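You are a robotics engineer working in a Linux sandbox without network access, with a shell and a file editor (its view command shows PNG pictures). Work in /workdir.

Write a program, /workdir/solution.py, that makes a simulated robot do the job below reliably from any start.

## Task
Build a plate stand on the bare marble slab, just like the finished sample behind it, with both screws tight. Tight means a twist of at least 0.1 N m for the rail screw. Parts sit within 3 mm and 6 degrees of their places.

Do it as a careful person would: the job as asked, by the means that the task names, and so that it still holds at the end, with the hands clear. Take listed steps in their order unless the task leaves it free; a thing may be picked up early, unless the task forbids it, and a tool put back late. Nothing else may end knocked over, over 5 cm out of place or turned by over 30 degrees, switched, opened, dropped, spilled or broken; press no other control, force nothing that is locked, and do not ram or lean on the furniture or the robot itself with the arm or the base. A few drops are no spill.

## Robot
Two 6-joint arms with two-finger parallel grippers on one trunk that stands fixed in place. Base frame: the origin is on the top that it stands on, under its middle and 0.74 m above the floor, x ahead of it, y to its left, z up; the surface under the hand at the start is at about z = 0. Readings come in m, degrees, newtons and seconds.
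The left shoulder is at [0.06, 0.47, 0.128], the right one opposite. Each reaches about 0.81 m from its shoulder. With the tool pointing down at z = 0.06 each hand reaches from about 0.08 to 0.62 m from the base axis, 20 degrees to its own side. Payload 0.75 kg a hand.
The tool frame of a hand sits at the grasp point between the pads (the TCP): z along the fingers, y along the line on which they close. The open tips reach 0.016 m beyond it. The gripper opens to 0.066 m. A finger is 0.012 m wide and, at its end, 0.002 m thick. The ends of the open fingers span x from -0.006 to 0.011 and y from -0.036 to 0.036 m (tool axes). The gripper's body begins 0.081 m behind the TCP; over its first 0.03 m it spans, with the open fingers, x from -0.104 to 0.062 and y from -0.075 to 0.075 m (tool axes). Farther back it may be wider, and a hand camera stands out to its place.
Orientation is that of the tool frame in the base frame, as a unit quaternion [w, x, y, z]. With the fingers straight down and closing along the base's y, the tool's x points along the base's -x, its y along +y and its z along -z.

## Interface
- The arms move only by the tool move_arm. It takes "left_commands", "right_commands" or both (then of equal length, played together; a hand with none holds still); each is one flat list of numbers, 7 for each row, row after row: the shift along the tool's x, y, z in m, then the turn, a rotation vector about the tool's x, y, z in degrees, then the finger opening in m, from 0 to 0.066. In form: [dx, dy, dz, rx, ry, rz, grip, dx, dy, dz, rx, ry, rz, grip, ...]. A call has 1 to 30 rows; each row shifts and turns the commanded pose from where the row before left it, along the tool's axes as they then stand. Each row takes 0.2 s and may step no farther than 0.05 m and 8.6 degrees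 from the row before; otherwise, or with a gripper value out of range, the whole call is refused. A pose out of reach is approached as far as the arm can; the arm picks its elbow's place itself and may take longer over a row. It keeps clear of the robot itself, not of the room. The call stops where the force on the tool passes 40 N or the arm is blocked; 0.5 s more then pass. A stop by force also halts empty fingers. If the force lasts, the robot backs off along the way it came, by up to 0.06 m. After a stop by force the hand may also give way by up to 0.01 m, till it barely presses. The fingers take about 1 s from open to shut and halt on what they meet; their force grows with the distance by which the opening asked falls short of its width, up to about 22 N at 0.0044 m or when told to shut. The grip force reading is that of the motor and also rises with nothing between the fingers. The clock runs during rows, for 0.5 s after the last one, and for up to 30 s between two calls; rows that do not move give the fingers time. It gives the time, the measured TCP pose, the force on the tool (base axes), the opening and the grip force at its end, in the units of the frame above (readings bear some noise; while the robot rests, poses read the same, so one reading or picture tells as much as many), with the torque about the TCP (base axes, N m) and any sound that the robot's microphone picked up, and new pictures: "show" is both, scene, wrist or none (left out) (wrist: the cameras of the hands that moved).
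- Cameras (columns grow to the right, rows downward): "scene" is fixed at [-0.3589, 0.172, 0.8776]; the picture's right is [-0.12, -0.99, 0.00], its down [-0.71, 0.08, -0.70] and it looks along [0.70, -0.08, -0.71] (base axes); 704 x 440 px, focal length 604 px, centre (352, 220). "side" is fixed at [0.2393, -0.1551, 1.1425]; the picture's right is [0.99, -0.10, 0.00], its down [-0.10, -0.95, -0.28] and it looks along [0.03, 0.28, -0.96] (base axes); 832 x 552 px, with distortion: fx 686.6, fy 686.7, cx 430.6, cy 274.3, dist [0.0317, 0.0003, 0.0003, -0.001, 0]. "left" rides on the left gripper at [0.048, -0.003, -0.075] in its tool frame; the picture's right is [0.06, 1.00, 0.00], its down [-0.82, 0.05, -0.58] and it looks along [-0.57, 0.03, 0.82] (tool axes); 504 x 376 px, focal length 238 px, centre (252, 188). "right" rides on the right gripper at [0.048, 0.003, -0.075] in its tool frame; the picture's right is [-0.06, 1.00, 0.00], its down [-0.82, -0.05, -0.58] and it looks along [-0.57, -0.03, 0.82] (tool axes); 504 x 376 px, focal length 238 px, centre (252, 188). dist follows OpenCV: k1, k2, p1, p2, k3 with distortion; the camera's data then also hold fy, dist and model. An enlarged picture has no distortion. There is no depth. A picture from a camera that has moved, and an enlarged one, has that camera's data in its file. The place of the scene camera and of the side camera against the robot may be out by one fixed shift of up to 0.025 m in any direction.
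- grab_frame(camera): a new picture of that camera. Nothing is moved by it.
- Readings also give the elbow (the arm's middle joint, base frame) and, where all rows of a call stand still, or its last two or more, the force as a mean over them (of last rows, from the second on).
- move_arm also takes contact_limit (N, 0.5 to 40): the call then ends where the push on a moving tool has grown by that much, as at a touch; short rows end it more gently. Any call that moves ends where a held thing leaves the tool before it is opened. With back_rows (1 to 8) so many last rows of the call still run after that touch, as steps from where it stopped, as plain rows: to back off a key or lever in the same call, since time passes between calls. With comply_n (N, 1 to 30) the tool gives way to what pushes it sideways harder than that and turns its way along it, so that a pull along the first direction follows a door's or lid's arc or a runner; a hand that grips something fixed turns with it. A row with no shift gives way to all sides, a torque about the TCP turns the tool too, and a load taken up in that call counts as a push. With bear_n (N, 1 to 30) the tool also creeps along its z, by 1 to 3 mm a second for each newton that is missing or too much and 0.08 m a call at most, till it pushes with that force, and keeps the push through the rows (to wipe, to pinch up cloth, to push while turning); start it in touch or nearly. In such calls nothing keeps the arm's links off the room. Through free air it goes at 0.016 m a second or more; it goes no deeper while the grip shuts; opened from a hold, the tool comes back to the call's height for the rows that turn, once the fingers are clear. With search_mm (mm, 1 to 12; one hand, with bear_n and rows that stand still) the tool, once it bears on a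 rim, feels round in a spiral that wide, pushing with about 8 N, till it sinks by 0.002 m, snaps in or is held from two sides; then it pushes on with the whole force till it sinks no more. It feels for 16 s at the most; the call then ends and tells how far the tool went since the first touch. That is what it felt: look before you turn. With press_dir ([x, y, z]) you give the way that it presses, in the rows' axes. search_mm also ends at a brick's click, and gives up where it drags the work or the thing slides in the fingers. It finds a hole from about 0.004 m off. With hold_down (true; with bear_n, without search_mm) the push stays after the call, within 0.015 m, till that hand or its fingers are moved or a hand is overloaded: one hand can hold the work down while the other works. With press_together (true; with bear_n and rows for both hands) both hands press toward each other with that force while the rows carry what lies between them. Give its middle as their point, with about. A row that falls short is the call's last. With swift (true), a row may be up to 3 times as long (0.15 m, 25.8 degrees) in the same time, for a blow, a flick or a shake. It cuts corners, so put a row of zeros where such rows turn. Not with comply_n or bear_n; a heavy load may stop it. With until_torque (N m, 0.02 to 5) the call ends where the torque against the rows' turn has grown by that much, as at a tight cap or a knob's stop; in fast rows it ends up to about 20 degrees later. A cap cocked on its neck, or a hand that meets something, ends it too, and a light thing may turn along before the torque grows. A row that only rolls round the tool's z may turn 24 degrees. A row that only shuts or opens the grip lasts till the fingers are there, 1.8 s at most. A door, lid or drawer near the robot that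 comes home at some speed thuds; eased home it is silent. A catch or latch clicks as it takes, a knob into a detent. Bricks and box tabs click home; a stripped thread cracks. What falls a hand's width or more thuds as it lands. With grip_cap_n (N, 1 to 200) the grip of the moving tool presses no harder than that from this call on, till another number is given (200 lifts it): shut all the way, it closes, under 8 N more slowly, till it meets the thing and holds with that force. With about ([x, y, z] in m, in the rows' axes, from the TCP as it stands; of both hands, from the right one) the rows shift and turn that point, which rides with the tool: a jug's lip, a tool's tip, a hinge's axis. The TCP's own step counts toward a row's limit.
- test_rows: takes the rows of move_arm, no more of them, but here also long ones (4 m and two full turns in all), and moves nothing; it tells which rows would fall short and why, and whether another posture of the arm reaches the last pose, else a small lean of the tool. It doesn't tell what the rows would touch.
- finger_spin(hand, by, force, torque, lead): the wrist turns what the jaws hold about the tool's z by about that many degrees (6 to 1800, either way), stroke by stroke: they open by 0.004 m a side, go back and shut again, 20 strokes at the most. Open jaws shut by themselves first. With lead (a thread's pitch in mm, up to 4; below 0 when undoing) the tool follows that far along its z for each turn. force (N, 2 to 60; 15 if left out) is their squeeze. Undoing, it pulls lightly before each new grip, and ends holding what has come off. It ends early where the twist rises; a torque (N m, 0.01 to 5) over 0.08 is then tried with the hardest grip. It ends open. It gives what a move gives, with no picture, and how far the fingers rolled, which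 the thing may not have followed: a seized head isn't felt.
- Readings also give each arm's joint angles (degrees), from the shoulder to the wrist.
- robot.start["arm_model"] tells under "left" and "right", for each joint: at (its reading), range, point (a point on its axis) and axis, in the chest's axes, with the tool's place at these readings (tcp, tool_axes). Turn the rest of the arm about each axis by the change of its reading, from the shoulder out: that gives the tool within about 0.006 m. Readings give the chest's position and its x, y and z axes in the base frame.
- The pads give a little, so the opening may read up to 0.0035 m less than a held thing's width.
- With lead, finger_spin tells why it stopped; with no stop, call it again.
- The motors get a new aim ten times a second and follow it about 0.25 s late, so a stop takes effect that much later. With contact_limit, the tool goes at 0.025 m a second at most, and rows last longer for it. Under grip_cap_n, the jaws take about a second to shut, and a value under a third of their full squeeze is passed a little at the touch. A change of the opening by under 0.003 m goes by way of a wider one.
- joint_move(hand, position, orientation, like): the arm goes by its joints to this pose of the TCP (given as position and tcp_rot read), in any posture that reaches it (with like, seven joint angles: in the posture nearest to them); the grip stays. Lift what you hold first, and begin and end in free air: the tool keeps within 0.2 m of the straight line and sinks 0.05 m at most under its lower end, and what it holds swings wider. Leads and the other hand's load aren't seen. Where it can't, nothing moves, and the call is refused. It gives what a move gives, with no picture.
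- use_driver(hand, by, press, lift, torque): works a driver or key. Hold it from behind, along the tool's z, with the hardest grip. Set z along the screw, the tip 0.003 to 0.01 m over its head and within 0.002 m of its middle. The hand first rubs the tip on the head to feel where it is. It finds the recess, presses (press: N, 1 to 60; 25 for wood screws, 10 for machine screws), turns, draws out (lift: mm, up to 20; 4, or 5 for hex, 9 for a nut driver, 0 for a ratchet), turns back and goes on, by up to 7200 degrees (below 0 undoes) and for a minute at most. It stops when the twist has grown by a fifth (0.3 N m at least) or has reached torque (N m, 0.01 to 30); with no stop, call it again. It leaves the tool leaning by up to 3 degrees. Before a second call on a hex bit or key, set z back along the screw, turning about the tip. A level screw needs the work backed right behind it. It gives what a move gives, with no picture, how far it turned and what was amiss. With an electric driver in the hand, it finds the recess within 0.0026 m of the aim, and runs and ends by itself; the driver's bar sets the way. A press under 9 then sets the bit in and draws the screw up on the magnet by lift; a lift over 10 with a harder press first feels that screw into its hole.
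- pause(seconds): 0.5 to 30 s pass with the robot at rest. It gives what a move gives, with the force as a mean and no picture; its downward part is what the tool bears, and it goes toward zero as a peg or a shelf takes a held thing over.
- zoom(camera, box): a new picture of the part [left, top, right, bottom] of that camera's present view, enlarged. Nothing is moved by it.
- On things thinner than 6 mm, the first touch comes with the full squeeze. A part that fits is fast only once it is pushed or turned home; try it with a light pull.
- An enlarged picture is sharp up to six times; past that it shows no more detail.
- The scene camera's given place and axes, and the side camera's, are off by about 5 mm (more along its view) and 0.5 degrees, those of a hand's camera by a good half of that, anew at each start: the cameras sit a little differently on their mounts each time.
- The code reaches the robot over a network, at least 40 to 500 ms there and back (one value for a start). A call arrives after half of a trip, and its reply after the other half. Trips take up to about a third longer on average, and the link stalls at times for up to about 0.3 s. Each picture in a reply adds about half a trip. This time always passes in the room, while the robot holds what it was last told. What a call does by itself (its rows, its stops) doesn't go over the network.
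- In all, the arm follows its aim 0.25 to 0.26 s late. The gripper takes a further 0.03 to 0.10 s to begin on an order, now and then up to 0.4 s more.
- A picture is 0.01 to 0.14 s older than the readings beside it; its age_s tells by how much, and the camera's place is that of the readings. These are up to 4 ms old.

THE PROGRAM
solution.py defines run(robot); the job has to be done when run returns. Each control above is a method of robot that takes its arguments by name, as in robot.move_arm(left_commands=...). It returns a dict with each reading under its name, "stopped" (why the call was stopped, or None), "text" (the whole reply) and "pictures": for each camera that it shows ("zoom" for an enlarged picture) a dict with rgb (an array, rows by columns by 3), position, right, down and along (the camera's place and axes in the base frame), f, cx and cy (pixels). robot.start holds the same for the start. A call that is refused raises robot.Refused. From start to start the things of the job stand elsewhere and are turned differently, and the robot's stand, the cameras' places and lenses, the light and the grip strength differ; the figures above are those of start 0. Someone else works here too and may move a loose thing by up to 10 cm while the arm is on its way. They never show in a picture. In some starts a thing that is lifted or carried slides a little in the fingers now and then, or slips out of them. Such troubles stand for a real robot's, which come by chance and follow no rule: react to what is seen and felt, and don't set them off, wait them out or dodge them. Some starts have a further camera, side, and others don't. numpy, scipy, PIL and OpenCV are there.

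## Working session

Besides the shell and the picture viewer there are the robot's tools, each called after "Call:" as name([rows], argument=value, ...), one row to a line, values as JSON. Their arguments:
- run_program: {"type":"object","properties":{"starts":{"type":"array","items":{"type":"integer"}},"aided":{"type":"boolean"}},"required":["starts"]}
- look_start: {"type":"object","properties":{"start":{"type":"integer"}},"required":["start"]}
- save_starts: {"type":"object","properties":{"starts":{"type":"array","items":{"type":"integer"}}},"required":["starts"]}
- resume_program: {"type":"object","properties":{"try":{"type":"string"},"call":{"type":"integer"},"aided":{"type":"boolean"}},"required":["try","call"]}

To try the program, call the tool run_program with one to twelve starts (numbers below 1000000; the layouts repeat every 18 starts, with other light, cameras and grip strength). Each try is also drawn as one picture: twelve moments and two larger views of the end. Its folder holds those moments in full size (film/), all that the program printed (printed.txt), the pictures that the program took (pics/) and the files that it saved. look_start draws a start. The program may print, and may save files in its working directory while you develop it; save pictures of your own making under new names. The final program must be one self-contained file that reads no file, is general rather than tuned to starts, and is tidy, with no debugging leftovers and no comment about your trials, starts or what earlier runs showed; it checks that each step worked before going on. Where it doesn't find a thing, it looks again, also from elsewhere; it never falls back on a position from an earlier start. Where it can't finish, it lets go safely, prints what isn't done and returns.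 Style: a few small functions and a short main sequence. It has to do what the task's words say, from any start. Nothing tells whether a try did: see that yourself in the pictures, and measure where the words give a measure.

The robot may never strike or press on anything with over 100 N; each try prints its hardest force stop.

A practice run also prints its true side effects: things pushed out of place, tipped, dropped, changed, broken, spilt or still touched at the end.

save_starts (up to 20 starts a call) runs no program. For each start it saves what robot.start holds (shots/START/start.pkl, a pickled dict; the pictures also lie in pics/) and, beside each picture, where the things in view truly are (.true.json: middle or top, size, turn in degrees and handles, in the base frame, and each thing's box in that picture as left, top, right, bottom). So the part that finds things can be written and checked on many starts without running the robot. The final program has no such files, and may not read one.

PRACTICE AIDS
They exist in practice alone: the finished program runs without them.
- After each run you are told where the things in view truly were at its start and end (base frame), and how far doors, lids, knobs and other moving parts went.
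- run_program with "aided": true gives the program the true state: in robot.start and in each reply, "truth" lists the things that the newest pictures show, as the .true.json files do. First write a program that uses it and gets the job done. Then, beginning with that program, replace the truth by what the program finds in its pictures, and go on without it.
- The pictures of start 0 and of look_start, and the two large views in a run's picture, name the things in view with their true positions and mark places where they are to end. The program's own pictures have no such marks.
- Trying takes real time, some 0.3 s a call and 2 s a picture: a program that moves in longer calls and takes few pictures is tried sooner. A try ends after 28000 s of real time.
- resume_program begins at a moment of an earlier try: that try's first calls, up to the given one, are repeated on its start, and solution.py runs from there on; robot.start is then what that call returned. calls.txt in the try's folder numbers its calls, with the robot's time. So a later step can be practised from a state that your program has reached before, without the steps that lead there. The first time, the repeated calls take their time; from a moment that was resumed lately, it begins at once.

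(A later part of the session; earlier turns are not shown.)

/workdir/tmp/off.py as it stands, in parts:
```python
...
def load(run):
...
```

View /workdir/start0/pics/000_scene.png

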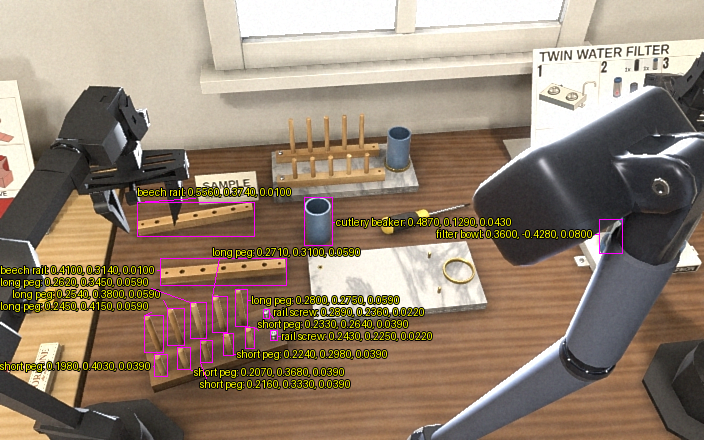

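```bash
cd /workdir; cat tmp/e4.py; echo -----; cat tmp/e3.py; echo ----; cat tmp/e2.py; echo; echo ---; cat tmp/e5.py; ls runs shots; cut -c1-400 runs/020_start9/printed.txt | head -30
```

```text
def run(robot):
    robot = Spy(robot)
    arm, slab = resumed(robot, 0.05); W = slab @ shift(-0.35)
    arm.anchor(); arm.move(shift(z=0.08) @ arm.tool); arm.look(); T0 = robot.truth
    def own(name, near): return min(things(robot, name), key=lambda t: norm(np.array(t['centre'][:2]) - near))
    try:
        t = things(robot, 'cutlery beaker')[0]
        part = W @ shift(*t['centre'][:2]); hold = tool_pose((0, 0, 0.06), -45, 30) @ shift(-0.004); arm.grip = OPEN
        swing(arm, shift(z=0.13) @ part @ hold); arm.move(shift(z=0.03) @ part @ hold @ shift(z=-0.07)); arm.look()
        arm.move(shift(z=0.05) @ part @ hold); arm.move(part @ hold, 0.5); say(arm, 'down', part @ hold); arm.fingers(0); say(arm, 'shut', part @ hold)
        hold = inv(part) @ arm.tool
        arm.move(shift(z=0.09) @ part @ hold, 0.6); arm.look()
        place = slab @ shift(0, RING_Y, SLAB[2]) @ turn(2, np.radians(-18))
        swing(arm, shift(-0.02, 0.04, 0.06) @ place @ hold); arm.look(); print(things(robot, 'cutlery beaker'))
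        foot = apply(inv(hold), (0, 0, 0))
        arm.move(shift(z=0.035) @ place @ hold)
        thread(arm, place @ hold, foot, 0.008, 0.007, 4); arm.look(); print(things(robot, 'cutlery beaker'))
        arm.fingers(OPEN); arm.move(shift(z=0.03) @ arm.tool @ shift(z=-0.07)); arm.look(); print(things(robot, 'cutlery beaker'))
        for name, L, x in (('long peg', 0.105, RAIL_X[1]), ('short peg', 0.065, RAIL_X[0])):
            pegs = sorted([t for t in T0 if t['name'] == name], key=lambda t: -t['centre'][1])
            for t, y in list(zip(pegs, PEG_HOLES))[:3]:
                part = W @ shift(*t['centre'][:2], 0.006); hold = tool_pose((0, 0, L - 0.015), -76, 25) @ shift(-0.004)
                arm.move(pose((0, 0, max(0, 0.17 - arm.tool[2, 3]))) @ arm.tool @ shift(z=-0.02)); arm.grip = 0.024
                swing(arm, shift(z=0.2 - L) @ part @ hold); arm.move(shift(z=0.05) @ part @ hold); arm.look()
                arm.move(part @ hold, 0.5); say(arm, 'down', part @ hold); arm.fingers(0)
                hold = inv(part) @ arm.tool; hold = hold @ shift(0, apply(inv(hold), (0, 0, L - 0.015))[1], 0)
                arm.move(shift(z=0.025) @ part @ hold, 0.3, free=False); arm.move(shift(z=0.12) @ part @ hold, 0.7)
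                place = slab @ shift(x, RAIL_Y + y, 0.038) @ turn(2, np.radians(11))
                swing(arm, shift(-0.03, 0.06, 0.09) @ place @ hold); arm.move(shift(-x, 0.0, 0.03) @ place @ hold if x > 0 else shift(-0.01, 0.02, 0.03) @ place @ hold)
                v = arm.look(); robot.zoom(camera='left', box=[126, 0, 378, 188])
                f = Fit(v, rail_edges, slab @ shift(x, RAIL_Y, SLAB[2]), NEAR); print('rail', f.count, vec(inv(slab @ shift(x, RAIL_Y, SLAB[2])) @ f.pose), own(name, place[:2, 3])['tilt'])
                place = f.pose @ shift(0, y, 0.02) @ turn(2, np.radians(11)); foot = apply(inv(hold), (0, 0, 0))
                if thread(arm, place @ hold, foot, 0, 0.005, 4):
                    for z in (0.01, 0.015, 0.02):
                        goal = shift(z=-z) @ place @ hold; arm.move(goal, 0.3, free=False); say(arm, z, goal, foot)
                arm.look(); print(own(name, place[:2, 3]))
                arm.fingers(0.024); arm.move(shift(z=0.03) @ arm.tool @ shift(z=-0.03)); arm.look(); print(own(name, place[:2, 3]))
    except Trouble as e:
        print(e)
    dump(robot, **ST)
-----
def run(robot):
    robot = Spy(robot)
    arm, slab = resumed(robot, 0.05)
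    arm.anchor()
    rail = slab @ shift(RAIL_X[1], RAIL_Y, SLAB[2])
    def locate():
        nonlocal rail
        arm.grip = 0.05
        swing(arm, rail @ tool_pose((0, RAIL_END, 0.075), -90))
        f = Fit(arm.look(), rail_edges, rail, NEAR); print('rail', f.count, vec(inv(slab @ shift(RAIL_X[1], RAIL_Y, SLAB[2])) @ f.pose), things(robot, 'rail screw')[-1]['yaw']); rail = f.pose
        return rail @ shift(0, RAIL_END, 0.02)
    place = locate()
    out = []
    for limit in (0.03, 0.05, 0.07, 0.1):
        for k in range(2):
            r = robot.move_arm(left_commands=[0, 0, 0, 0, 0, 4, 0.018] * 6, until_torque=limit, about=[0.004, 0, 0]); out.append((limit, bool(r['stopped']), r['left_wrist_torque'][2]))
            r = robot.move_arm(left_commands=[0, 0, 0, 0, 0, -(-47 - r['left_joint angles'][6]) / 2, 0.018] * 2)
    print('air', out); arm.take(r); arm.anchor()
    arm.grip = 0.018
    goal = place @ tool_pose((0, 0, 0.0172), -90) @ shift(-0.004)
    for limit in (0.05, 0.07, 0.07, 0.1, 0.1, 0.12, 0.12, 0.15, 0.15, 0.2):
        arm.move(shift(z=0.01) @ goal); arm.move(goal, 0.3, free=False); arm.fingers(0); q = arm.q[5]
        arm.take(robot.move_arm(left_commands=[0, 0, 0, 0, 0, 4, 0] * 6, until_torque=limit, about=[0.004, 0, 0])); r = arm.reply
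        print(limit, 'rolled %.1f' % np.degrees(q - arm.q[5]), mm(apply(inv(arm.tool), place[:3, 3])), 'Fz', r['left_ft_force'][2], 'Tz', r['left_wrist_torque'][2], mm(arm.opening), (r['stopped'] or '')[:60])
        arm.aim = arm.q + joint_lag(arm.q)[0]; arm.fingers(0.018); arm.move(shift(z=0.008) @ arm.tool); arm.anchor()
    place = locate()
    goal = place @ tool_pose((0, 0, 0.0172), -60) @ shift(-0.002); arm.grip = 0.018
    for limit in (0.1, 0.2):
        arm.move(shift(z=0.01) @ goal); arm.move(goal, 0.3, free=False); arm.fingers(0)
        r = robot.finger_spin(hand='left', by=30, lead=1.0, torque=limit, force=60); arm.take(r); print(r['text'].split('chest axes')[-1][52:], r['left_wrist_torque'], r['left_opening'], r['left_joint angles'][6], r['clock'])
        arm.aim = arm.q + joint_lag(arm.q)[0]; arm.fingers(0.018); arm.move(shift(z=0.008) @ arm.tool); arm.anchor()
    locate()
    dump(robot, **ST)
----
def run(robot):
    robot = Spy(robot); T0 = robot.truth
    park_right_arm(robot)
    arm = Arm(robot)
    slab = study_slab(arm); W = slab @ shift(-0.35)
    try:
        for k, t in enumerate([t for t in T0 if t['name'] == 'beech rail']):
            yaw = (t['yaw'] - 90 + 90) % 180 - 90
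            rail = W @ on_table(*t['centre'][:2], np.radians(yaw))
            hold = tool_pose((0, 0, 0.0195), -90) @ shift(-0.003)
            arm.grip = 0.05
            swing(arm, shift(z=0.16) @ rail @ hold); arm.move(shift(z=0.07) @ rail @ hold)
            f = Fit(arm.look(), rail_edges, rail, NEAR); print('rail', f.count, vec(inv(rail) @ f.pose)); rail = f.pose
            arm.grip = 0.04
            arm.move(shift(z=0.025) @ rail @ hold); arm.move(rail @ hold, 0.5); say(arm, 'down', rail @ hold)
            arm.fingers(0)
            arm.move(shift(z=0.12) @ rail @ hold, 0.6)
            place = slab @ shift(RAIL_X[1 - k], RAIL_Y, SLAB[2])
            swing(arm, shift(0, 0.0, 0.10) @ place @ hold); arm.move(shift(z=0.04) @ place @ hold)
            v = arm.look(); f = Fit(v, rail_edges, arm.tool @ inv(hold), NEAR); g = Fit(v, slab_edges, slab, NEAR)
            print('in hand', f.count, vec(hold @ inv(arm.tool) @ f.pose), 'slab', g.count, vec(inv(slab) @ g.pose))
            hold = inv(f.pose) @ arm.tool; pin = apply(inv(hold), (0, -RAIL_END, 0))
            thread(arm, place @ hold, pin, 0.014, 0.007)
            goal = shift(z=-0.002) @ place @ hold; arm.move(goal, 0.3, free=False); say(arm, 'home', goal, pin)
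            v = arm.look(); f = Fit(v, rail_edges, arm.tool @ inv(hold), NEAR); print('placed', f.count, vec(inv(place) @ f.pose))
            arm.fingers(0.04); arm.move(shift(z=0.08) @ place @ hold); arm.grip = OPEN; arm.move(shift(0, 0.08, 0.08) @ place @ hold)
            v = arm.look(); f = Fit(v, rail_edges, place, NEAR); g = Fit(v, slab_edges, slab, NEAR); print('left', f.count, vec(inv(g.pose @ inv(slab) @ place) @ f.pose))
            arm.move(shift(0, 0.08, 0.15) @ place @ hold)
        for k, t in enumerate([t for t in T0 if t['name'] == 'rail screw']):
            screw = W @ shift(*t['centre'][:2], 0.006)
            hold = tool_pose((0, 0, 0.028 + 0.016), 104) @ shift(-0.002 * k)
            if inverse(screw @ hold) is None: hold = turn(2, np.pi) @ hold
            arm.grip = 0.03
            swing(arm, shift(z=0.13) @ screw @ hold); arm.move(shift(z=0.05) @ screw @ hold); arm.look()
            arm.move(shift(z=0.012) @ screw @ hold); arm.move(screw @ hold, 0.3); say(arm, 'down', screw @ hold); arm.look()
            arm.fingers(0); say(arm, 'shut', screw @ hold)
            arm.move(shift(z=0.1) @ screw @ hold, 0.4); say(arm, 'up')
            hold = tool_pose((0, 0, 0.028 + 0.016), -90) @ shift(-0.002 * k)
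            place = slab @ shift(RAIL_X[k], RAIL_Y + RAIL_END, 0.010)
            swing(arm, shift(z=0.09) @ place @ hold); arm.move(shift(-0.02*np.sign(RAIL_X[k]), 0, 0.05) @ place @ hold); arm.look(); robot.zoom(camera='left', box=[168, 80, 336, 206]); print(things(robot, 'rail screw'))
            tip = apply(inv(hold), (0, 0, 0))
            thread(arm, place @ hold, tip, 0.028, 0.007)
            for z in (0.013, 0.008, 0.005):
                goal = shift(z=z) @ place @ hold; arm.move(goal, 0.3, free=False); say(arm, z, goal, tip)
            arm.look(); print(things(robot, 'rail screw'))
            for i in range(3):
                r = robot.finger_spin(hand='left', by=1800, lead=1.0, torque=0.15); arm.take(r); print(r['text'].split('chest')[-1][-400:], r['stopped']); say(arm, 'spin', place @ hold, tip); print(vec(inv(place@hold)@arm.tool), r['clock'])
                if 'rose' in r['text'] or 'tight' in r['text'] or r['stopped']: break
            r = robot.move_arm(left_commands=[0, 0, -0.02, 0, 0, 0, 0.03] * 3, show='wrist'); arm.take(r); arm.grip = 0.03; print(things(robot, 'rail screw')); arm.anchor()
            arm.move(shift(z=0.06) @ arm.tool)
    except Trouble as e:
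        print(e)
    dump(robot, offsets=arm.offsets, mount=arm.mount, stand=arm.stand, slab=slab)

---
def run(robot):
    arm = Arm(robot)
    for p in (tool_pose((0.3,0.3,0.1),-40), tool_pose((0.15,0.44,0.05),-76,25), tool_pose((0.06,0.05,0.1),-90)):
        way = arm.sweep(shift(z=.1)@p)
        aims = [arm.joints(t) for t in way[::len(way)//12+1] + [shift(z=.1)@p, p]]
        r = robot.test_rows(left_commands=arm.rows(aims)); print(len(aims), r)
    arm.fingers(0); print(arm.reply['left_gripper_force'])
runs:
002_start0
003_start0
003_start5
004_start0
004_start13
004_start9
005_start0
006_start1
006_start10
007_start0
007_start1
007_start12
007_start13
007_start15
007_start16
007_start2
007_start9
008_start0
009_start2
009_start9
010_start2
011_start2
012_start2
013_start2
014_start0
015_start0
016_start0
017_start0
018_start0
019_start0
020_start9

shots:
0
1
10
11
12
13
14
15
16
17
2
3
4
5
6
7
8
9
10 {'stopped': None, 'text': 'every row is in reach', 'every row is in reach': '', 'truth': [{'name': 'beech rail', 'centre': [0.312, 0.397, 0.01], 'size': [0.23, 0.022, 0.02], 'yaw': -97.0, 'tilt': 0, 'foot_top_z': [0.0, 0.02]}, {'name': 'short peg', 'centre': [0.075, 0.361, 0.039], 'size': [0.01, 0.01, 0.065], 'yaw': 91.0, 'tilt': 0, 'foot_top_z': [0.006, 0.071]}, {'name': 'short peg', 'centre':
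13 {'stopped': None, 'text': "left hand would fall short: row 13 (row 13: the arm would meet the robot's body; short by 0.09 m and 0.0 degrees; no clear posture reaches the last pose from here)", 'left hand would fall short': "row 13 (row 13: the arm would meet the robot's body; short by 0.09 m and 0.0 degrees; no clear posture reaches the last pose from here)", 'truth': [{'name': 'beech rail', 'c
12 {'stopped': None, 'text': 'every row is in reach', 'every row is in reach': '', 'truth': [{'name': 'beech rail', 'centre': [0.312, 0.397, 0.01], 'size': [0.23, 0.022, 0.02], 'yaw': -97.0, 'tilt': 0, 'foot_top_z': [0.0, 0.02]}, {'name': 'short peg', 'centre': [0.075, 0.361, 0.039], 'size': [0.01, 0.01, 0.065], 'yaw': 91.0, 'tilt': 0, 'foot_top_z': [0.006, 0.071]}, {'name': 'short peg', 'centre':
26.1
```

View /workdir/start0/pics/000_side.png

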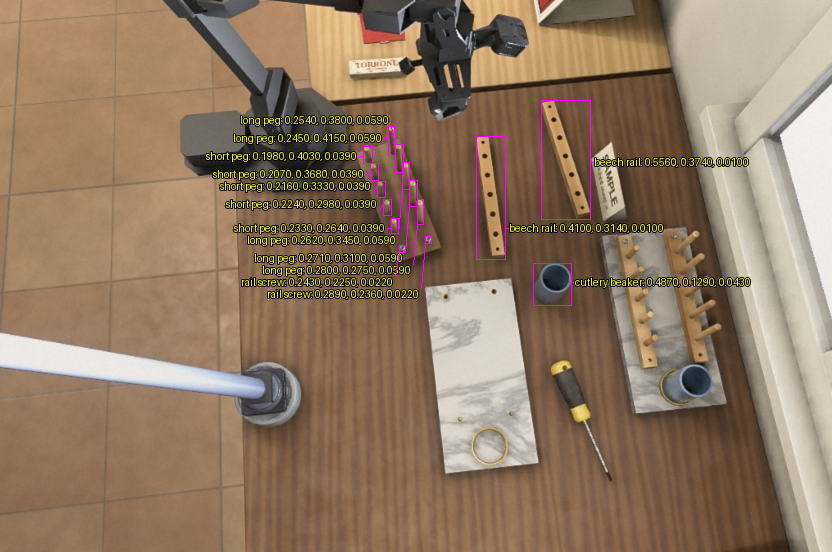

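```bash
cd /workdir; cat tmp/plot.py | head -50; python3 - <<'E'
import pickle,json,glob,numpy as np
for s in range(18):
    T={}
    for f in glob.glob(f'shots/{s}/pics/*.true.json'):
        d=json.load(open(f))
        d=d if isinstance(d,list) else d.get('things',d)
        for t in d:
            T[(t['name'],tuple(t.get('centre',t.get('middle',[0,0,0]))))]=t
    names={}
    for (n,c),t in T.items(): names.setdefault(n,[]).append(t)
    out=[]
    for n,ts in names.items():
        if 'peg' in n: out.append('%s x%d %s'%(n[:5],len(ts),np.mean([t['centre'][:2] for t in ts],0).round(2)))
        elif 'screw' in n and 'driver' not in n: out.append('scr %s'%np.mean([t['centre'][:2] for t in ts],0).round(2))
        elif 'rail' in n or 'beaker' in n: out+= ['%s %s %d'%(n.split()[-1],np.round(t['centre'][:2],2),t['yaw']) for t in ts]
    print(s,'; '.join(sorted(out)))
E
```

```text
import numpy as np,cv2
COL=[(200,0,0),(0,0,220),(0,140,0),(0,0,0),(200,0,200),(0,160,200)]
def panel(series,w=700,h=200,title='',xs=None,lines=True):
    im=np.full((h,w,3),255,np.uint8)
    al=np.concatenate([np.asarray(s,float) for s in series]); lo,hi=np.nanmin(al),np.nanmax(al); hi+=1e-9
    if xs is None: xs=[np.arange(len(s)) for s in series]
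    ax=np.concatenate(xs); x0,x1=ax.min(),ax.max()+1e-9
    Y=lambda v:int(h-12-(v-lo)/(hi-lo)*(h-24)); X=lambda v:int(45+(v-x0)/(x1-x0)*(w-55))
    st=10**np.floor(np.log10((hi-lo)/2)); st*=[1,2,5][int((hi-lo)/st>7)+int((hi-lo)/st>14)]
    for v in np.arange(np.ceil(lo/st)*st,hi,st):
        cv2.line(im,(45,Y(v)),(w,Y(v)),(220,220,220)); cv2.putText(im,'%.3g'%round(v,6),(0,Y(v)+4),0,.35,(0,0,0))
    for k,(s,x) in enumerate(zip(series,xs)):
        P=[(X(a),Y(b)) for a,b in zip(x,s) if np.isfinite(b)]
        for i,p in enumerate(P):
            cv2.circle(im,p,1 if lines else 2,COL[k%6],-1)
            if i and lines: cv2.line(im,P[i-1],p,COL[k%6],1,cv2.LINE_AA)
    cv2.putText(im,title+'  x:%.3g..%.3g'%(x0,x1),(50,12),0,.45,(0,0,0)); return im
def save(f,P,cols=2):
    P=list(P)
    while len(P)%cols: P.append(P[0]*0)
    cv2.imwrite(f,np.vstack([np.hstack(P[i:i+cols]) for i in range(0,len(P),cols)]))
0 beaker [0.49 0.13] -62; long  x5 [0.26 0.34]; rail [0.41 0.31] 90; rail [0.56 0.37] -83; scr [0.27 0.23]; short x5 [0.22 0.33]
1 beaker [0.51 0.1 ] -29; long  x5 [0.32 0.37]; rail [0.41 0.29] -79; rail [0.56 0.35] -100; scr [0.28 0.27]; short x5 [0.28 0.38]
2 beaker [0.49 0.1 ] 83; long  x5 [0.34 0.38]; rail [0.08 0.24] -112; rail [0.46 0.29] -106; scr [0.31 0.27]; short x5 [0.3  0.38]
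3 beaker [0.54 0.14] 82; long  x5 [0.24 0.33]; rail [0.37 0.34] -80; rail [0.5  0.38] -70; scr [0.18 0.24]; short x5 [0.2  0.35]
4 beaker [0.49 0.2 ] 139; long  x5 [0.33 0.38]; rail [0.39 0.3 ] -90; rail [0.52 0.36] 116; scr [0.31 0.27]; short x5 [0.28 0.38]
5 beaker [0.49 0.12] -62; long  x5 [0.23 0.32]; rail [0.36 0.35] -94; rail [0.5  0.31] -71; scr [0.2  0.21]; short x5 [0.18 0.32]
6 beaker [0.48 0.12] -61; long  x5 [0.43 0.3 ]; rail [0.24 0.39] 64; rail [0.54 0.3 ] -85; scr [0.36 0.21]; short x5 [0.38 0.33]
7 beaker [0.55 0.12] 69; long  x5 [0.31 0.35]; rail [0.4  0.31] -83; rail [0.52 0.3 ] 107; scr [0.28 0.24]; short x5 [0.26 0.35]
8 beaker [0.43 0.22] 29; long  x5 [0.27 0.31]; rail [0.37 0.39] 94; rail [0.54 0.38] -71; scr [0.19 0.23]; short x5 [0.23 0.34]
9 beaker [0.39 0.23] -122; long  x5 [0.12 0.29]; rail [0.31 0.4 ] -97; rail [0.4  0.43] -92; scr [0.1  0.18]; short x5 [0.08 0.29]
10 beaker [0.41 0.27] 158; long  x5 [0.32 0.33]; rail [0.16 0.13] -60; rail [0.53 0.31] -92; scr [0.3  0.22]; short x5 [0.27 0.33]
11 beaker [0.52 0.15] -29; long  x5 [0.22 0.34]; rail [0.36 0.33] -110; rail [0.48 0.32] -70; scr [0.18 0.23]; short x5 [0.17 0.35]
12 beaker [0.53 0.12] 162; long  x5 [0.31 0.32]; rail [0.13 0.12] 79; rail [0.48 0.34] 42; scr [0.31 0.21]; short x5 [0.26 0.31]
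13 beaker [0.42 0.18] 97; long  x5 [0.12 0.21]; rail [0.24 0.3 ] 104; rail [0.37 0.38] 62; scr [0.12 0.1 ]; short x5 [0.07 0.21]
14 beaker [0.48 0.12] -61; long  x5 [0.28 0.35]; rail [0.35 0.31] -90; rail [0.46 0.38] 75; scr [0.27 0.23]; short x5 [0.23 0.34]
15 beaker [0.51 0.16] 107; long  x5 [0.35 0.36]; rail [0.14 0.22] 58; rail [0.54 0.35] 68; scr [0.32 0.25]; short x5 [0.3  0.36]
16 beaker [0.16 0.16] -171; long  x5 [0.33 0.31]; rail [0.43 0.3 ] -83; rail [0.5  0.33] -95; scr [0.3 0.2]; short x5 [0.28 0.31]
17 beaker [0.49 0.13] -168; long  x5 [0.35 0.38]; rail [0.23 0.38] -100; rail [0.5  0.28] -56; scr [0.33 0.26]; short x5 [0.3  0.38]
```

View /workdir/tmp/sheet2.png

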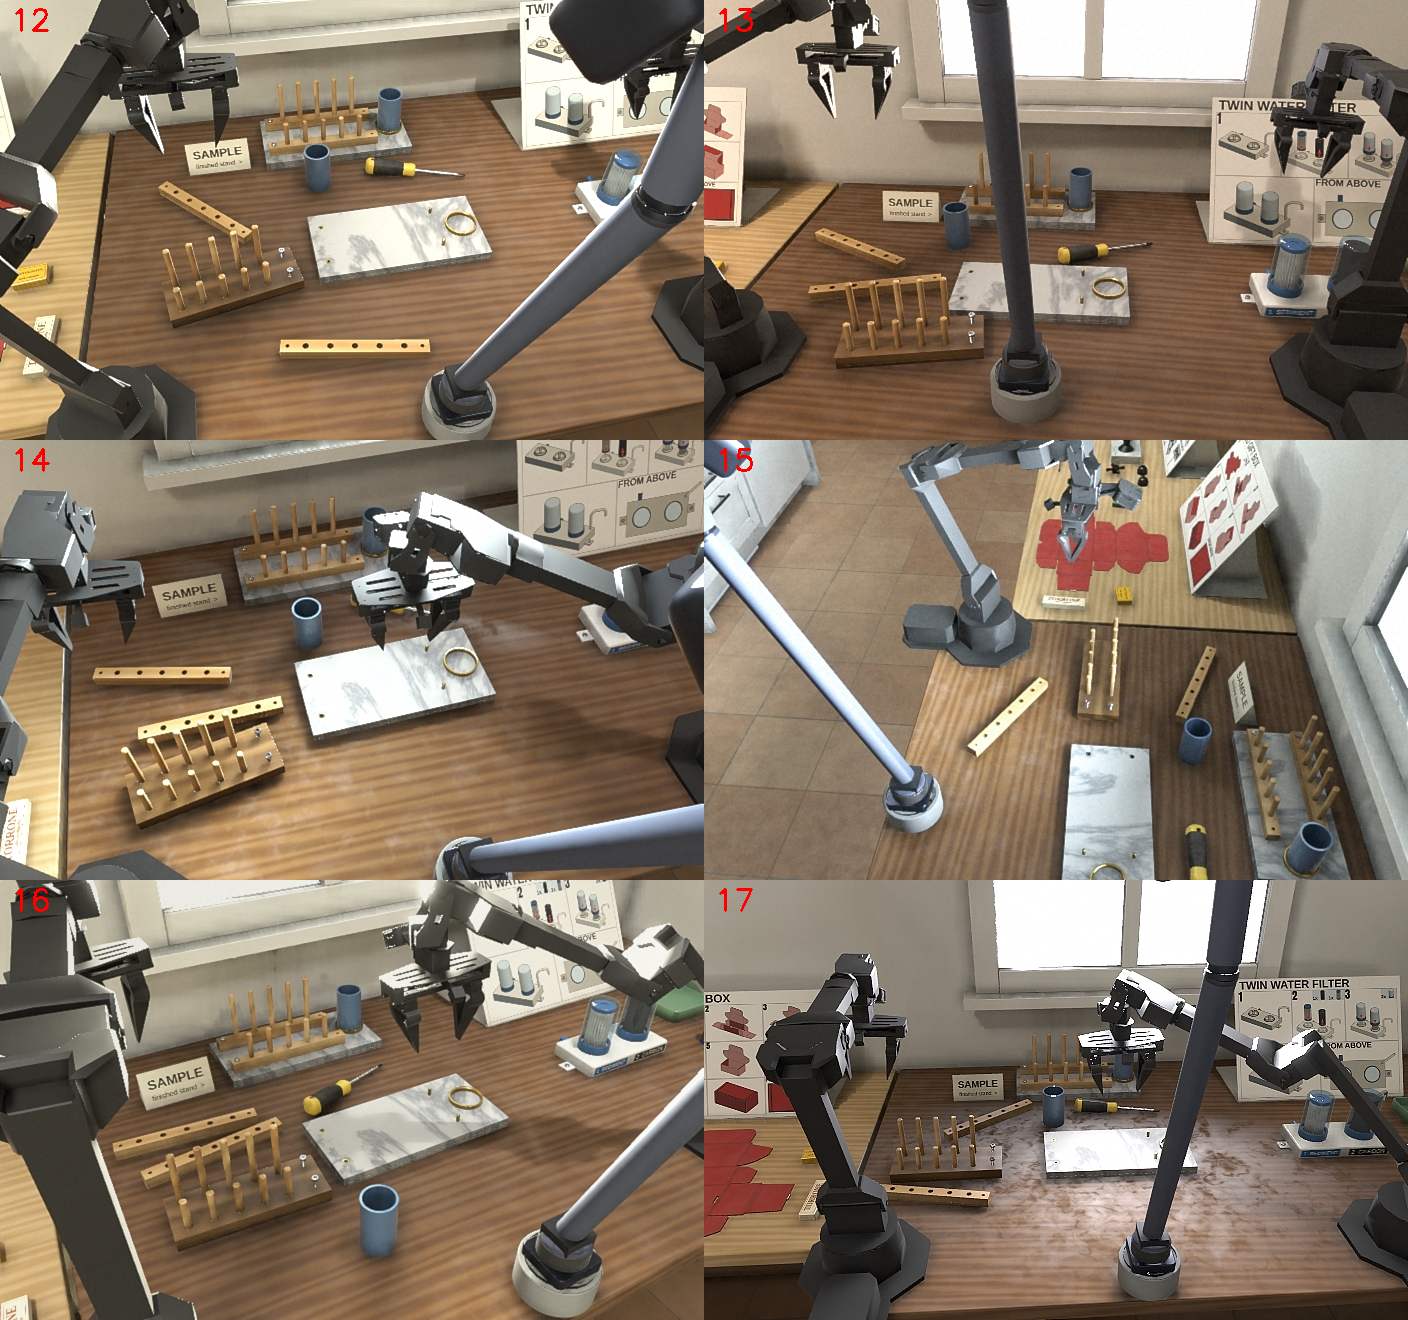

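```bash
cd /workdir; ls runs/016_start0 runs/017_start0; for r in 014 015 016 017 018; do echo == $r; cut -c1-170 runs/${r}_start0/printed.txt | grep -v "^\[{" | head -32; done
```

```text
runs/016_start0:
calls.txt
film
film.png
log.pkl
pics
printed.txt
solution.py

runs/017_start0:
calls.txt
film
film.png
log.pkl
pics
printed.txt
solution.py
== 014
9 0.55 [ 0.   -0.2  -0.23  2.65  1.44  3.58] [-2.2 -0.3  1.7  3.8 -1.8 -1.3] [ 0.34 -0.01] -0.87
rail 158 [-0.38 -0.23  0.62  0.09 -0.04 -0.29]
24 down miss [-1.   0.7 -1.4] F [0.9, -0.6, 3.7] op 39.9 0.1  
in hand 120 [ 0.05 -1.15  1.55 -0.17 -0.04 -0.19] slab 45 [ 0.16 -0.5   0.07 -0.01  0.04  0.01]
32  tap miss [ 1.1 -0.7  0.5] F [2.6, -3.6, 6.6] op 21.6 21.6  
33 home miss [ 1.3 -0.6  9.4] F [-9.3, 11.7, 13.8] op 21.6 21.8  
placed 80 [ 1.41 -0.42  7.43 -2.15 -0.4  -0.15]
left 199 [ 0.74 -0.2   0.25  0.08  0.08 -0.26]
rail 154 [ 0.31 -0.07  0.84  0.07 -0.01  0.28]
44 down miss [-1.8 -0.1 -0.3] F [2.2, 0.1, 2.5] op 39.7 0.0  
in hand 120 [ 0.08 -0.13  1.02 -0.12 -0.09 -0.11] slab 33 [ 0.13 -0.86 -0.   -0.06  0.01 -0.03]
52  tap miss [0.4 0.1 0.2] F [0.0, -1.7, 2.8] op 21.6 22.1  
53 home miss [0.3 0.1 2.8] F [1.0, -3.0, 10.2] op 21.6 21.9  
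placed 129 [ 0.12  0.16  0.18  0.01 -0.26  0.17]
left 199 [-0.11  0.42  0.4   0.1   0.06  0.15]
64 down miss [-0.  -0.   0.1] F [-0.5, -0.4, 3.4] op 29.6 0.0  
66 shut miss [-0.4  0.6 -1.8] F [1.0, -1.6, 5.5] op 9.9 22.5  
67 up miss  F [0.6, -0.6, -4.5] op 9.9 22.3  
74  tap miss [ 1.  -0.7  5.1] F [-1.3, 0.4, 10.9] op 9.9 22.0  
77  tap miss [ 0.7 -3.4  4.3] F [0.1, -1.8, 10.1] op 9.9 21.7  
80  tap miss [ 1.1 -3.2  4.1] F [2.0, -3.6, 10.1] op 9.9 22.2  
83  tap miss [-0.   0.   4.3] F [-2.4, 3.4, 9.5] op 9.9 21.9  
86  tap miss [ 0.8 -2.7  3.3] F [-0.3, -1.7, 8.4] op 9.9 22.3  
87 0.013 miss [ 1.3 -7.4  9. ] F [1.1, -5.6, 12.8] op 9.9 21.8  
88 0.008 miss [ 0.8  0.1 -0.6] F [0.4, -1.5, 3.0] op 9.9 21.8  
89 0.005 miss [ 0.9 -0.1  0.5] F [5.2, -7.6, 0.8] op 9.9 21.9  
 axes: [[1.0, 0.0, 0.0], [0.0, 1.0, 0.0], [0.0, 0.0, 1.0]]
fingers rolled: 110.0
strokes: 2
stopped: the grip shut on nothing the grip shut on nothing
91 spin miss [-0.2  0.5  1.2] F [0.8, -0.4, 0.0] op 0.0 0.1 the grip shut on nothing 
[ 1.23 -0.11 -1.2   0.21 -0.92 -2.59] 166.9
== 015
start q5 -47.5 tcp [-0.9 -1.1 20.4] F [0.6, -0.5, 5.4] T [0.03, 0.09, 0.0] op 9.9 22.0   204.5
back q5 149.7 tcp [-0.5 -0.7 18.2] F [-2.3, 1.1, 0.4] T [-0.04, 0.01, 0.01] op 19.9 0.0   207.4
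shut q5 150.2 tcp [-0.3 -0.6 18.1] F [-4.2, 5.5, 0.8] T [-0.18, -0.2, 0.0] op 9.7 21.6   208.7
turn q5 -149.8 tcp [ 0.   0.1 17.5] F [2.0, -0.9, 0.3] T [0.24, 0.06, 0.04] op 9.7 22.1   212.2
[([0.391, 0.134, 0.031], -29.0)]
back q5 149.3 tcp [-0.4 -0.  17.5] F [-2.1, 3.2, 0.5] T [-0.1, -0.06, 0.01] op 19.7 0.0   215.9
shut q5 149.5 tcp [-0.4 -0.2 17.2] F [2.6, -2.4, 3.0] T [0.2, 0.18, -0.02] op 9.9 22.1   217.1
turn q5 -149.8 tcp [-0.3  0.2 16.7] F [1.9, -0.8, -0.7] T [0.22, 0.06, 0.01] op 9.9 21.9   220.6
[([0.391, 0.134, 0.03], 34.0)]
back q5 149.1 tcp [-1.1 -0.5 17.2] F [1.1, -1.7, 0.9] T [0.09, 0.02, 0.02] op 19.7 0.0   224.3
shut q5 149.5 tcp [-0.9  0.1 17.1] F [0.5, -0.1, -0.8] T [-0.2, -0.03, -0.02] op 9.7 21.9   225.8
turn q5 -149.8 tcp [-0.7  0.1 16.5] F [-2.8, 3.6, -0.4] T [-0.18, -0.11, 0.01] op 9.7 21.9   229.2
[([0.391, 0.134, 0.029], 96.0)]
back q5 148.8 tcp [-1.4 -0.1 16.6] F [-1.9, 1.5, 0.0] T [-0.13, -0.03, 0.0] op 19.7 0.0   232.9
shut q5 148.9 tcp [-0.8  0.5 16.8] F [0.6, -1.0, -1.3] T [0.03, -0.07, -0.02] op 9.7 21.6   234.2
turn q5 -150.2 tcp [-1.1  0.4 16.3] F [-2.8, 2.2, 0.3] T [-0.22, -0.2, 0.03] op 9.7 22.1   237.6
[([0.391, 0.134, 0.029], 157.0)]
back q5 149.2 tcp [-1.   0.7 16.5] F [0.2, -1.1, -0.4] T [0.04, 0.05, -0.04] op 19.7 0.0   241.4
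shut q5 149.5 tcp [-1.1  0.8 16.7] F [-1.4, 1.5, -0.3] T [-0.18, -0.19, -0.02] op 9.9 21.8   242.6
turn q5 -150.3 tcp [-2.9  0.8 16.4] F [-1.6, 0.2, -0.9] T [-0.08, -0.01, 0.05] op 9.7 22.4   246.2
[([0.389, 0.135, 0.028], -143.0)]
back q5 149.2 tcp [-1.9 -0.6 17.4] F [1.5, -2.6, -0.3] T [0.08, 0.1, 0.02] op 19.7 0.1   249.9
shut q5 149.5 tcp [-2.  -0.6 17.4] F [1.4, -1.5, 0.8] T [0.11, 0.02, 0.01] op 9.7 22.2   251.1
turn q5 -149.7 tcp [-1.5  0.6 16.7] F [1.3, -0.7, 0.2] T [0.13, 0.1, 0.0] op 9.7 22.0   254.6
[([0.389, 0.135, 0.027], -82.0)]
back q5 148.9 tcp [-1.9 -0.2 16.8] F [3.3, -2.9, -0.8] T [0.05, -0.02, -0.04] op 19.7 0.0   258.4
shut q5 149.1 tcp [-2.4 -0.4 16.8] F [-1.0, 1.4, -0.5] T [-0.03, -0.03, 0.0] op 9.7 22.2   259.7
turn q5 -150.3 tcp [-1.2  0.7 16.3] F [-1.3, 0.3, -0.5] T [0.11, 0.06, 0.04] op 9.7 21.8   263.1
[([0.389, 0.135, 0.026], -23.0)]
back q5 149.4 tcp [-1.5  0.2 16.6] F [-1.0, 0.8, -1.3] T [0.04, 0.02, 0.0] op 19.5 0.0   266.9
shut q5 149.7 tcp [-2.3 -0.2 16.6] F [-1.4, 1.1, -0.2] T [-0.01, -0.11, -0.05] op 9.7 22.3   268.1
turn q5 -149.7 tcp [-2.6  0.9 16.9] F [1.2, -2.8, 4.8] T [0.23, 0.2, 0.11] op 9.7 22.4   273.2
== 016
start q5 149.72 tcp [-2.4 -0.4 16.7] Tz -0.01 [-0.02, 0.0, 0.0] op 9.7 21.4  
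turn q5 129.93 tcp [-2.7 -0.5 16.6] Tz 0.01 [0.05, 0.07, 0.07] op 9.7 21.8  
turn q5 109.92 tcp [-3.  -0.3 16.8] Tz 0.01 [0.02, 0.02, 0.03] op 9.5 21.7  
turn q5 101.89 tcp [-3.2 -0.4 16.9] Tz 0.02 [-0.01, -0.01, -0.01] op 9.5 21.9  
turn q5 94.20 tcp [-3.2 -0.3 17. ] Tz 0.05 [0.03, 0.06, 0.02] op 9.5 22.2  
turn q5 85.81 tcp [-3.4 -0.1 16.9] Tz 0.01 [0.01, 0.0, -0.02] op 9.5 21.7  
turn q5 77.91 tcp [-3.3  0.2 17. ] Tz 0.03 [-0.05, 0.0, 0.03] op 9.2 22.0  
turn q5 69.91 tcp [-3.3  0.4 17. ] Tz 0.03 [0.02, 0.02, 0.02] op 9.2 22.0  
turn q5 62.21 tcp [-3.6  0.4 17. ] Tz 0.09 [0.09, 0.04, 0.06] op 9.2 22.0  
turn q5 54.23 tcp [-3.1  0.6 17.1] Tz 0.14 [0.1, 0.07, 0.07] op 9.2 22.1  
turn q5 46.14 tcp [-3.5  0.7 17.1] Tz 0.07 [0.11, 0.06, 0.07] op 9.2 22.1  
turn q5 38.01 tcp [-4.1  0.7 17.2] Tz 0.06 [0.03, -0.02, 0.04] op 9.5 22.2  
turn q5 29.92 tcp [-4.5  1.1 17.2] Tz 0.04 [0.02, 0.0, 0.03] op 9.0 22.1  
turn q5 21.99 tcp [-4.7  1.2 17.2] Tz 0.05 [0.06, 0.04, 0.03] op 8.8 22.0  
turn q5 14.31 tcp [-4.8  1.7 17.2] Tz 0.1 [0.11, 0.06, 0.07] op 8.4 22.1  
{'name': 'rail screw', 'centre': [0.39, 0.135, 0.026], 'size': [0.011, 0.011, 0.032], 'yaw': -96.0, 'tilt': 0, 'foot_top_z': [0.01, 0.042]}
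0]]
fingers rolled: 38.0
strokes: 1
stopped: the grip shut on nothing 348.7
spun q5 -3.70 tcp [-2.8  4.2 16.6] Tz -0.02 [0.01, 0.0, -0.01] op 0.0 17.0 the grip shut on nothing 
{'name': 'rail screw', 'centre': [0.394, 0.132, 0.026], 'size': [0.011, 0.011, 0.032], 'yaw': -96.0, 'tilt': 0, 'foot_top_z': [0.01, 0.042]}
== 017
rail 198 [-1.39  0.57  0.36 -0.02 -0.02  0.59] -22.0
down -0.003 q5 -47.0 screw in tool [-2.6 -0.2 15.9] Fz 5.3 Tz -0.01 [] op 17.6 0.0  
   shut q5 -47.2 screw in tool [-2.4  0.1 15.8] Fz 7.2 Tz -0.02 [] op 9.7 21.8  
down 0.000 q5 -47.0 screw in tool [ 0.7 -0.6 16.2] Fz 2.8 Tz 0.03 [] op 17.6 0.0  
   shut q5 -47.0 screw in tool [ 0.8  0.1 15.7] Fz 7.0 Tz 0.04 [] op 9.7 22.0  
down 0.003 q5 -46.4 screw in tool [ 3.5 -0.2 15.8] Fz 3.5 Tz -0.05 [] op 17.6 0.2  
   shut q5 -46.4 screw in tool [ 3.8  0.2 15.7] Fz 7.6 Tz 0.04 [] op 9.7 22.4  
down 0.006 q5 -46.4 screw in tool [ 6.1 -0.  16. ] Fz 2.4 Tz 0.02 [] op 17.6 0.1  
   shut q5 -46.5 screw in tool [ 5.8  0.2 15.9] Fz 2.0 Tz -0.02 [] op 9.7 22.2  
down 0.009 q5 -46.4 screw in tool [ 9.9 -1.2 15.7] Fz 5.5 Tz 0.04 [] op 17.6 0.1  
   shut q5 -46.1 screw in tool [10.4  0.3 15.8] Fz 5.3 Tz 0.02 [] op 9.2 22.4  
down 0.012 q5 -45.6 screw in tool [12.3 -0.7 17.1] Fz 2.3 Tz 0.05 [] op 18.3 0.1  
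   shut q5 -45.7 screw in tool [13.9  0.  17. ] Fz 2.8 Tz -0.01 [] op 0.0 16.3  
rail 197 [-1.74  0.79  0.36  0.   -0.01  0.39] -17.0
shut q5 -46.6 screw in tool [ 4.4  0.6 15.8] Fz 3.5 Tz 0.03 [] op 9.7 22.1  
  turn 0.08 q5 -67.9 screw in tool [ 4.5  0.5 15.9] Fz 1.3 Tz -0.06 [0.0, -0.02, -0.03] op 9.7 22.0 stopped in row 5 (left hand): the torque grew by the amount  
shut q5 -46.6 screw in tool [ 5.1  0.5 16.1] Fz 4.6 Tz 0.04 [] op 9.7 22.3  
  turn 0.10 q5 -81.8 screw in tool [ 5.2  0.8 15.8] Fz 10.6 Tz 0.09 [0.13, 0.06, 0.05] op 9.7 22.4  
shut q5 -46.9 screw in tool [ 3.6  0.2 15.9] Fz 6.2 Tz 0.07 [] op 9.7 22.6  
  turn 0.12 q5 -81.4 screw in tool [ 4.   0.4 15.7] Fz 9.9 Tz 0.16 [0.11, 0.09, 0.05] op 9.5 21.8  
shut q5 -46.7 screw in tool [ 3.4  0.1 16.1] Fz 3.8 Tz 0.02 [] op 9.7 21.7  
  turn 0.15 q5 -81.7 screw in tool [ 4.   0.4 15.5] Fz 10.7 Tz 0.19 [0.11, 0.08, 0.09] op 9.7 21.9  
shut q5 -46.6 screw in tool [ 4.3  0.2 15.7] Fz 7.8 Tz 0.03 [] op 9.7 22.2  
  turn 0.20 q5 -82.3 screw in tool [ 4.3  0.2 15.7] Fz 1.8 Tz 0.06 [0.06, 0.05, 0.04] op 9.9 21.8  
rail 196 [-1.23  0.61  0.35 -0.04  0.08  0.24] -126.0
== 018
rail 196 [-1.22  0.56  0.   -0.12  0.02  0.22] -126.0
air [(0.03, False, 0.04), (0.03, False, 0.01), (0.05, False, 0.0), (0.05, False, 0.01), (0.07, False, 0.06), (0.07, False, -0.02), (0.1, False, -0.02), (0.1, False, 0.02)
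0.05 rolled 2.4 [ 4.6  0.9 16.4] Fz 1.3 Tz -0.07 9.7 stopped in row 3 (left hand): the torque grew by the amount 
0.07 rolled 17.1 [ 5.   0.8 16.3] Fz 2.3 Tz -0.06 9.7 stopped in row 6 (left hand): the torque grew by the amount 
0.07 rolled 7.6 [ 3.8  0.8 16.3] Fz 1.8 Tz -0.05 9.7 stopped in row 3 (left hand): the torque grew by the amount 
0.1 rolled 1.9 [ 3.3  0.4 16.5] Fz 1.3 Tz -0.05 9.7 stopped in row 3 (left hand): the torque grew by the amount 
0.1 rolled 16.4 [ 4.3  0.8 16.5] Fz 1.0 Tz -0.04 9.7 stopped in row 6 (left hand): the torque grew by the amount 
0.12 rolled 3.5 [ 3.3  0.1 16.2] Fz 0.8 Tz -0.08 9.7 stopped in row 3 (left hand): the torque grew by the amount 
0.12 rolled 22.7 [ 3.8  0.  16.2] Fz 7.4 Tz 0.17 9.7 
0.15 rolled 22.8 [ 4.1  0.  16.1] Fz 11.9 Tz 0.21 9.7 
0.15 rolled 22.6 [ 4.5 -0.4 16.2] Fz 10.9 Tz 0.16 9.7 
0.2 rolled 23.3 [ 6.2 -0.5 16.3] Fz 7.3 Tz 0.09 9.7 
rail 201 [-0.31  0.44  0.19 -0.02  0.09 -0.05] -131.0
]
fingers rolled: 11.0
strokes: 2
stopped: the twist at the wrist rose to the torque asked for [0.18, 0.09, -0.03] 0.0174 -29.4 544.0
]
fingers rolled: 30.0
strokes: 1 [0.05, 0.01, 0.01] 0.0168 -48.0 556.5
rail 202 [-0.22  0.12  0.03 -0.03  0.13 -0.06] -132.0
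```

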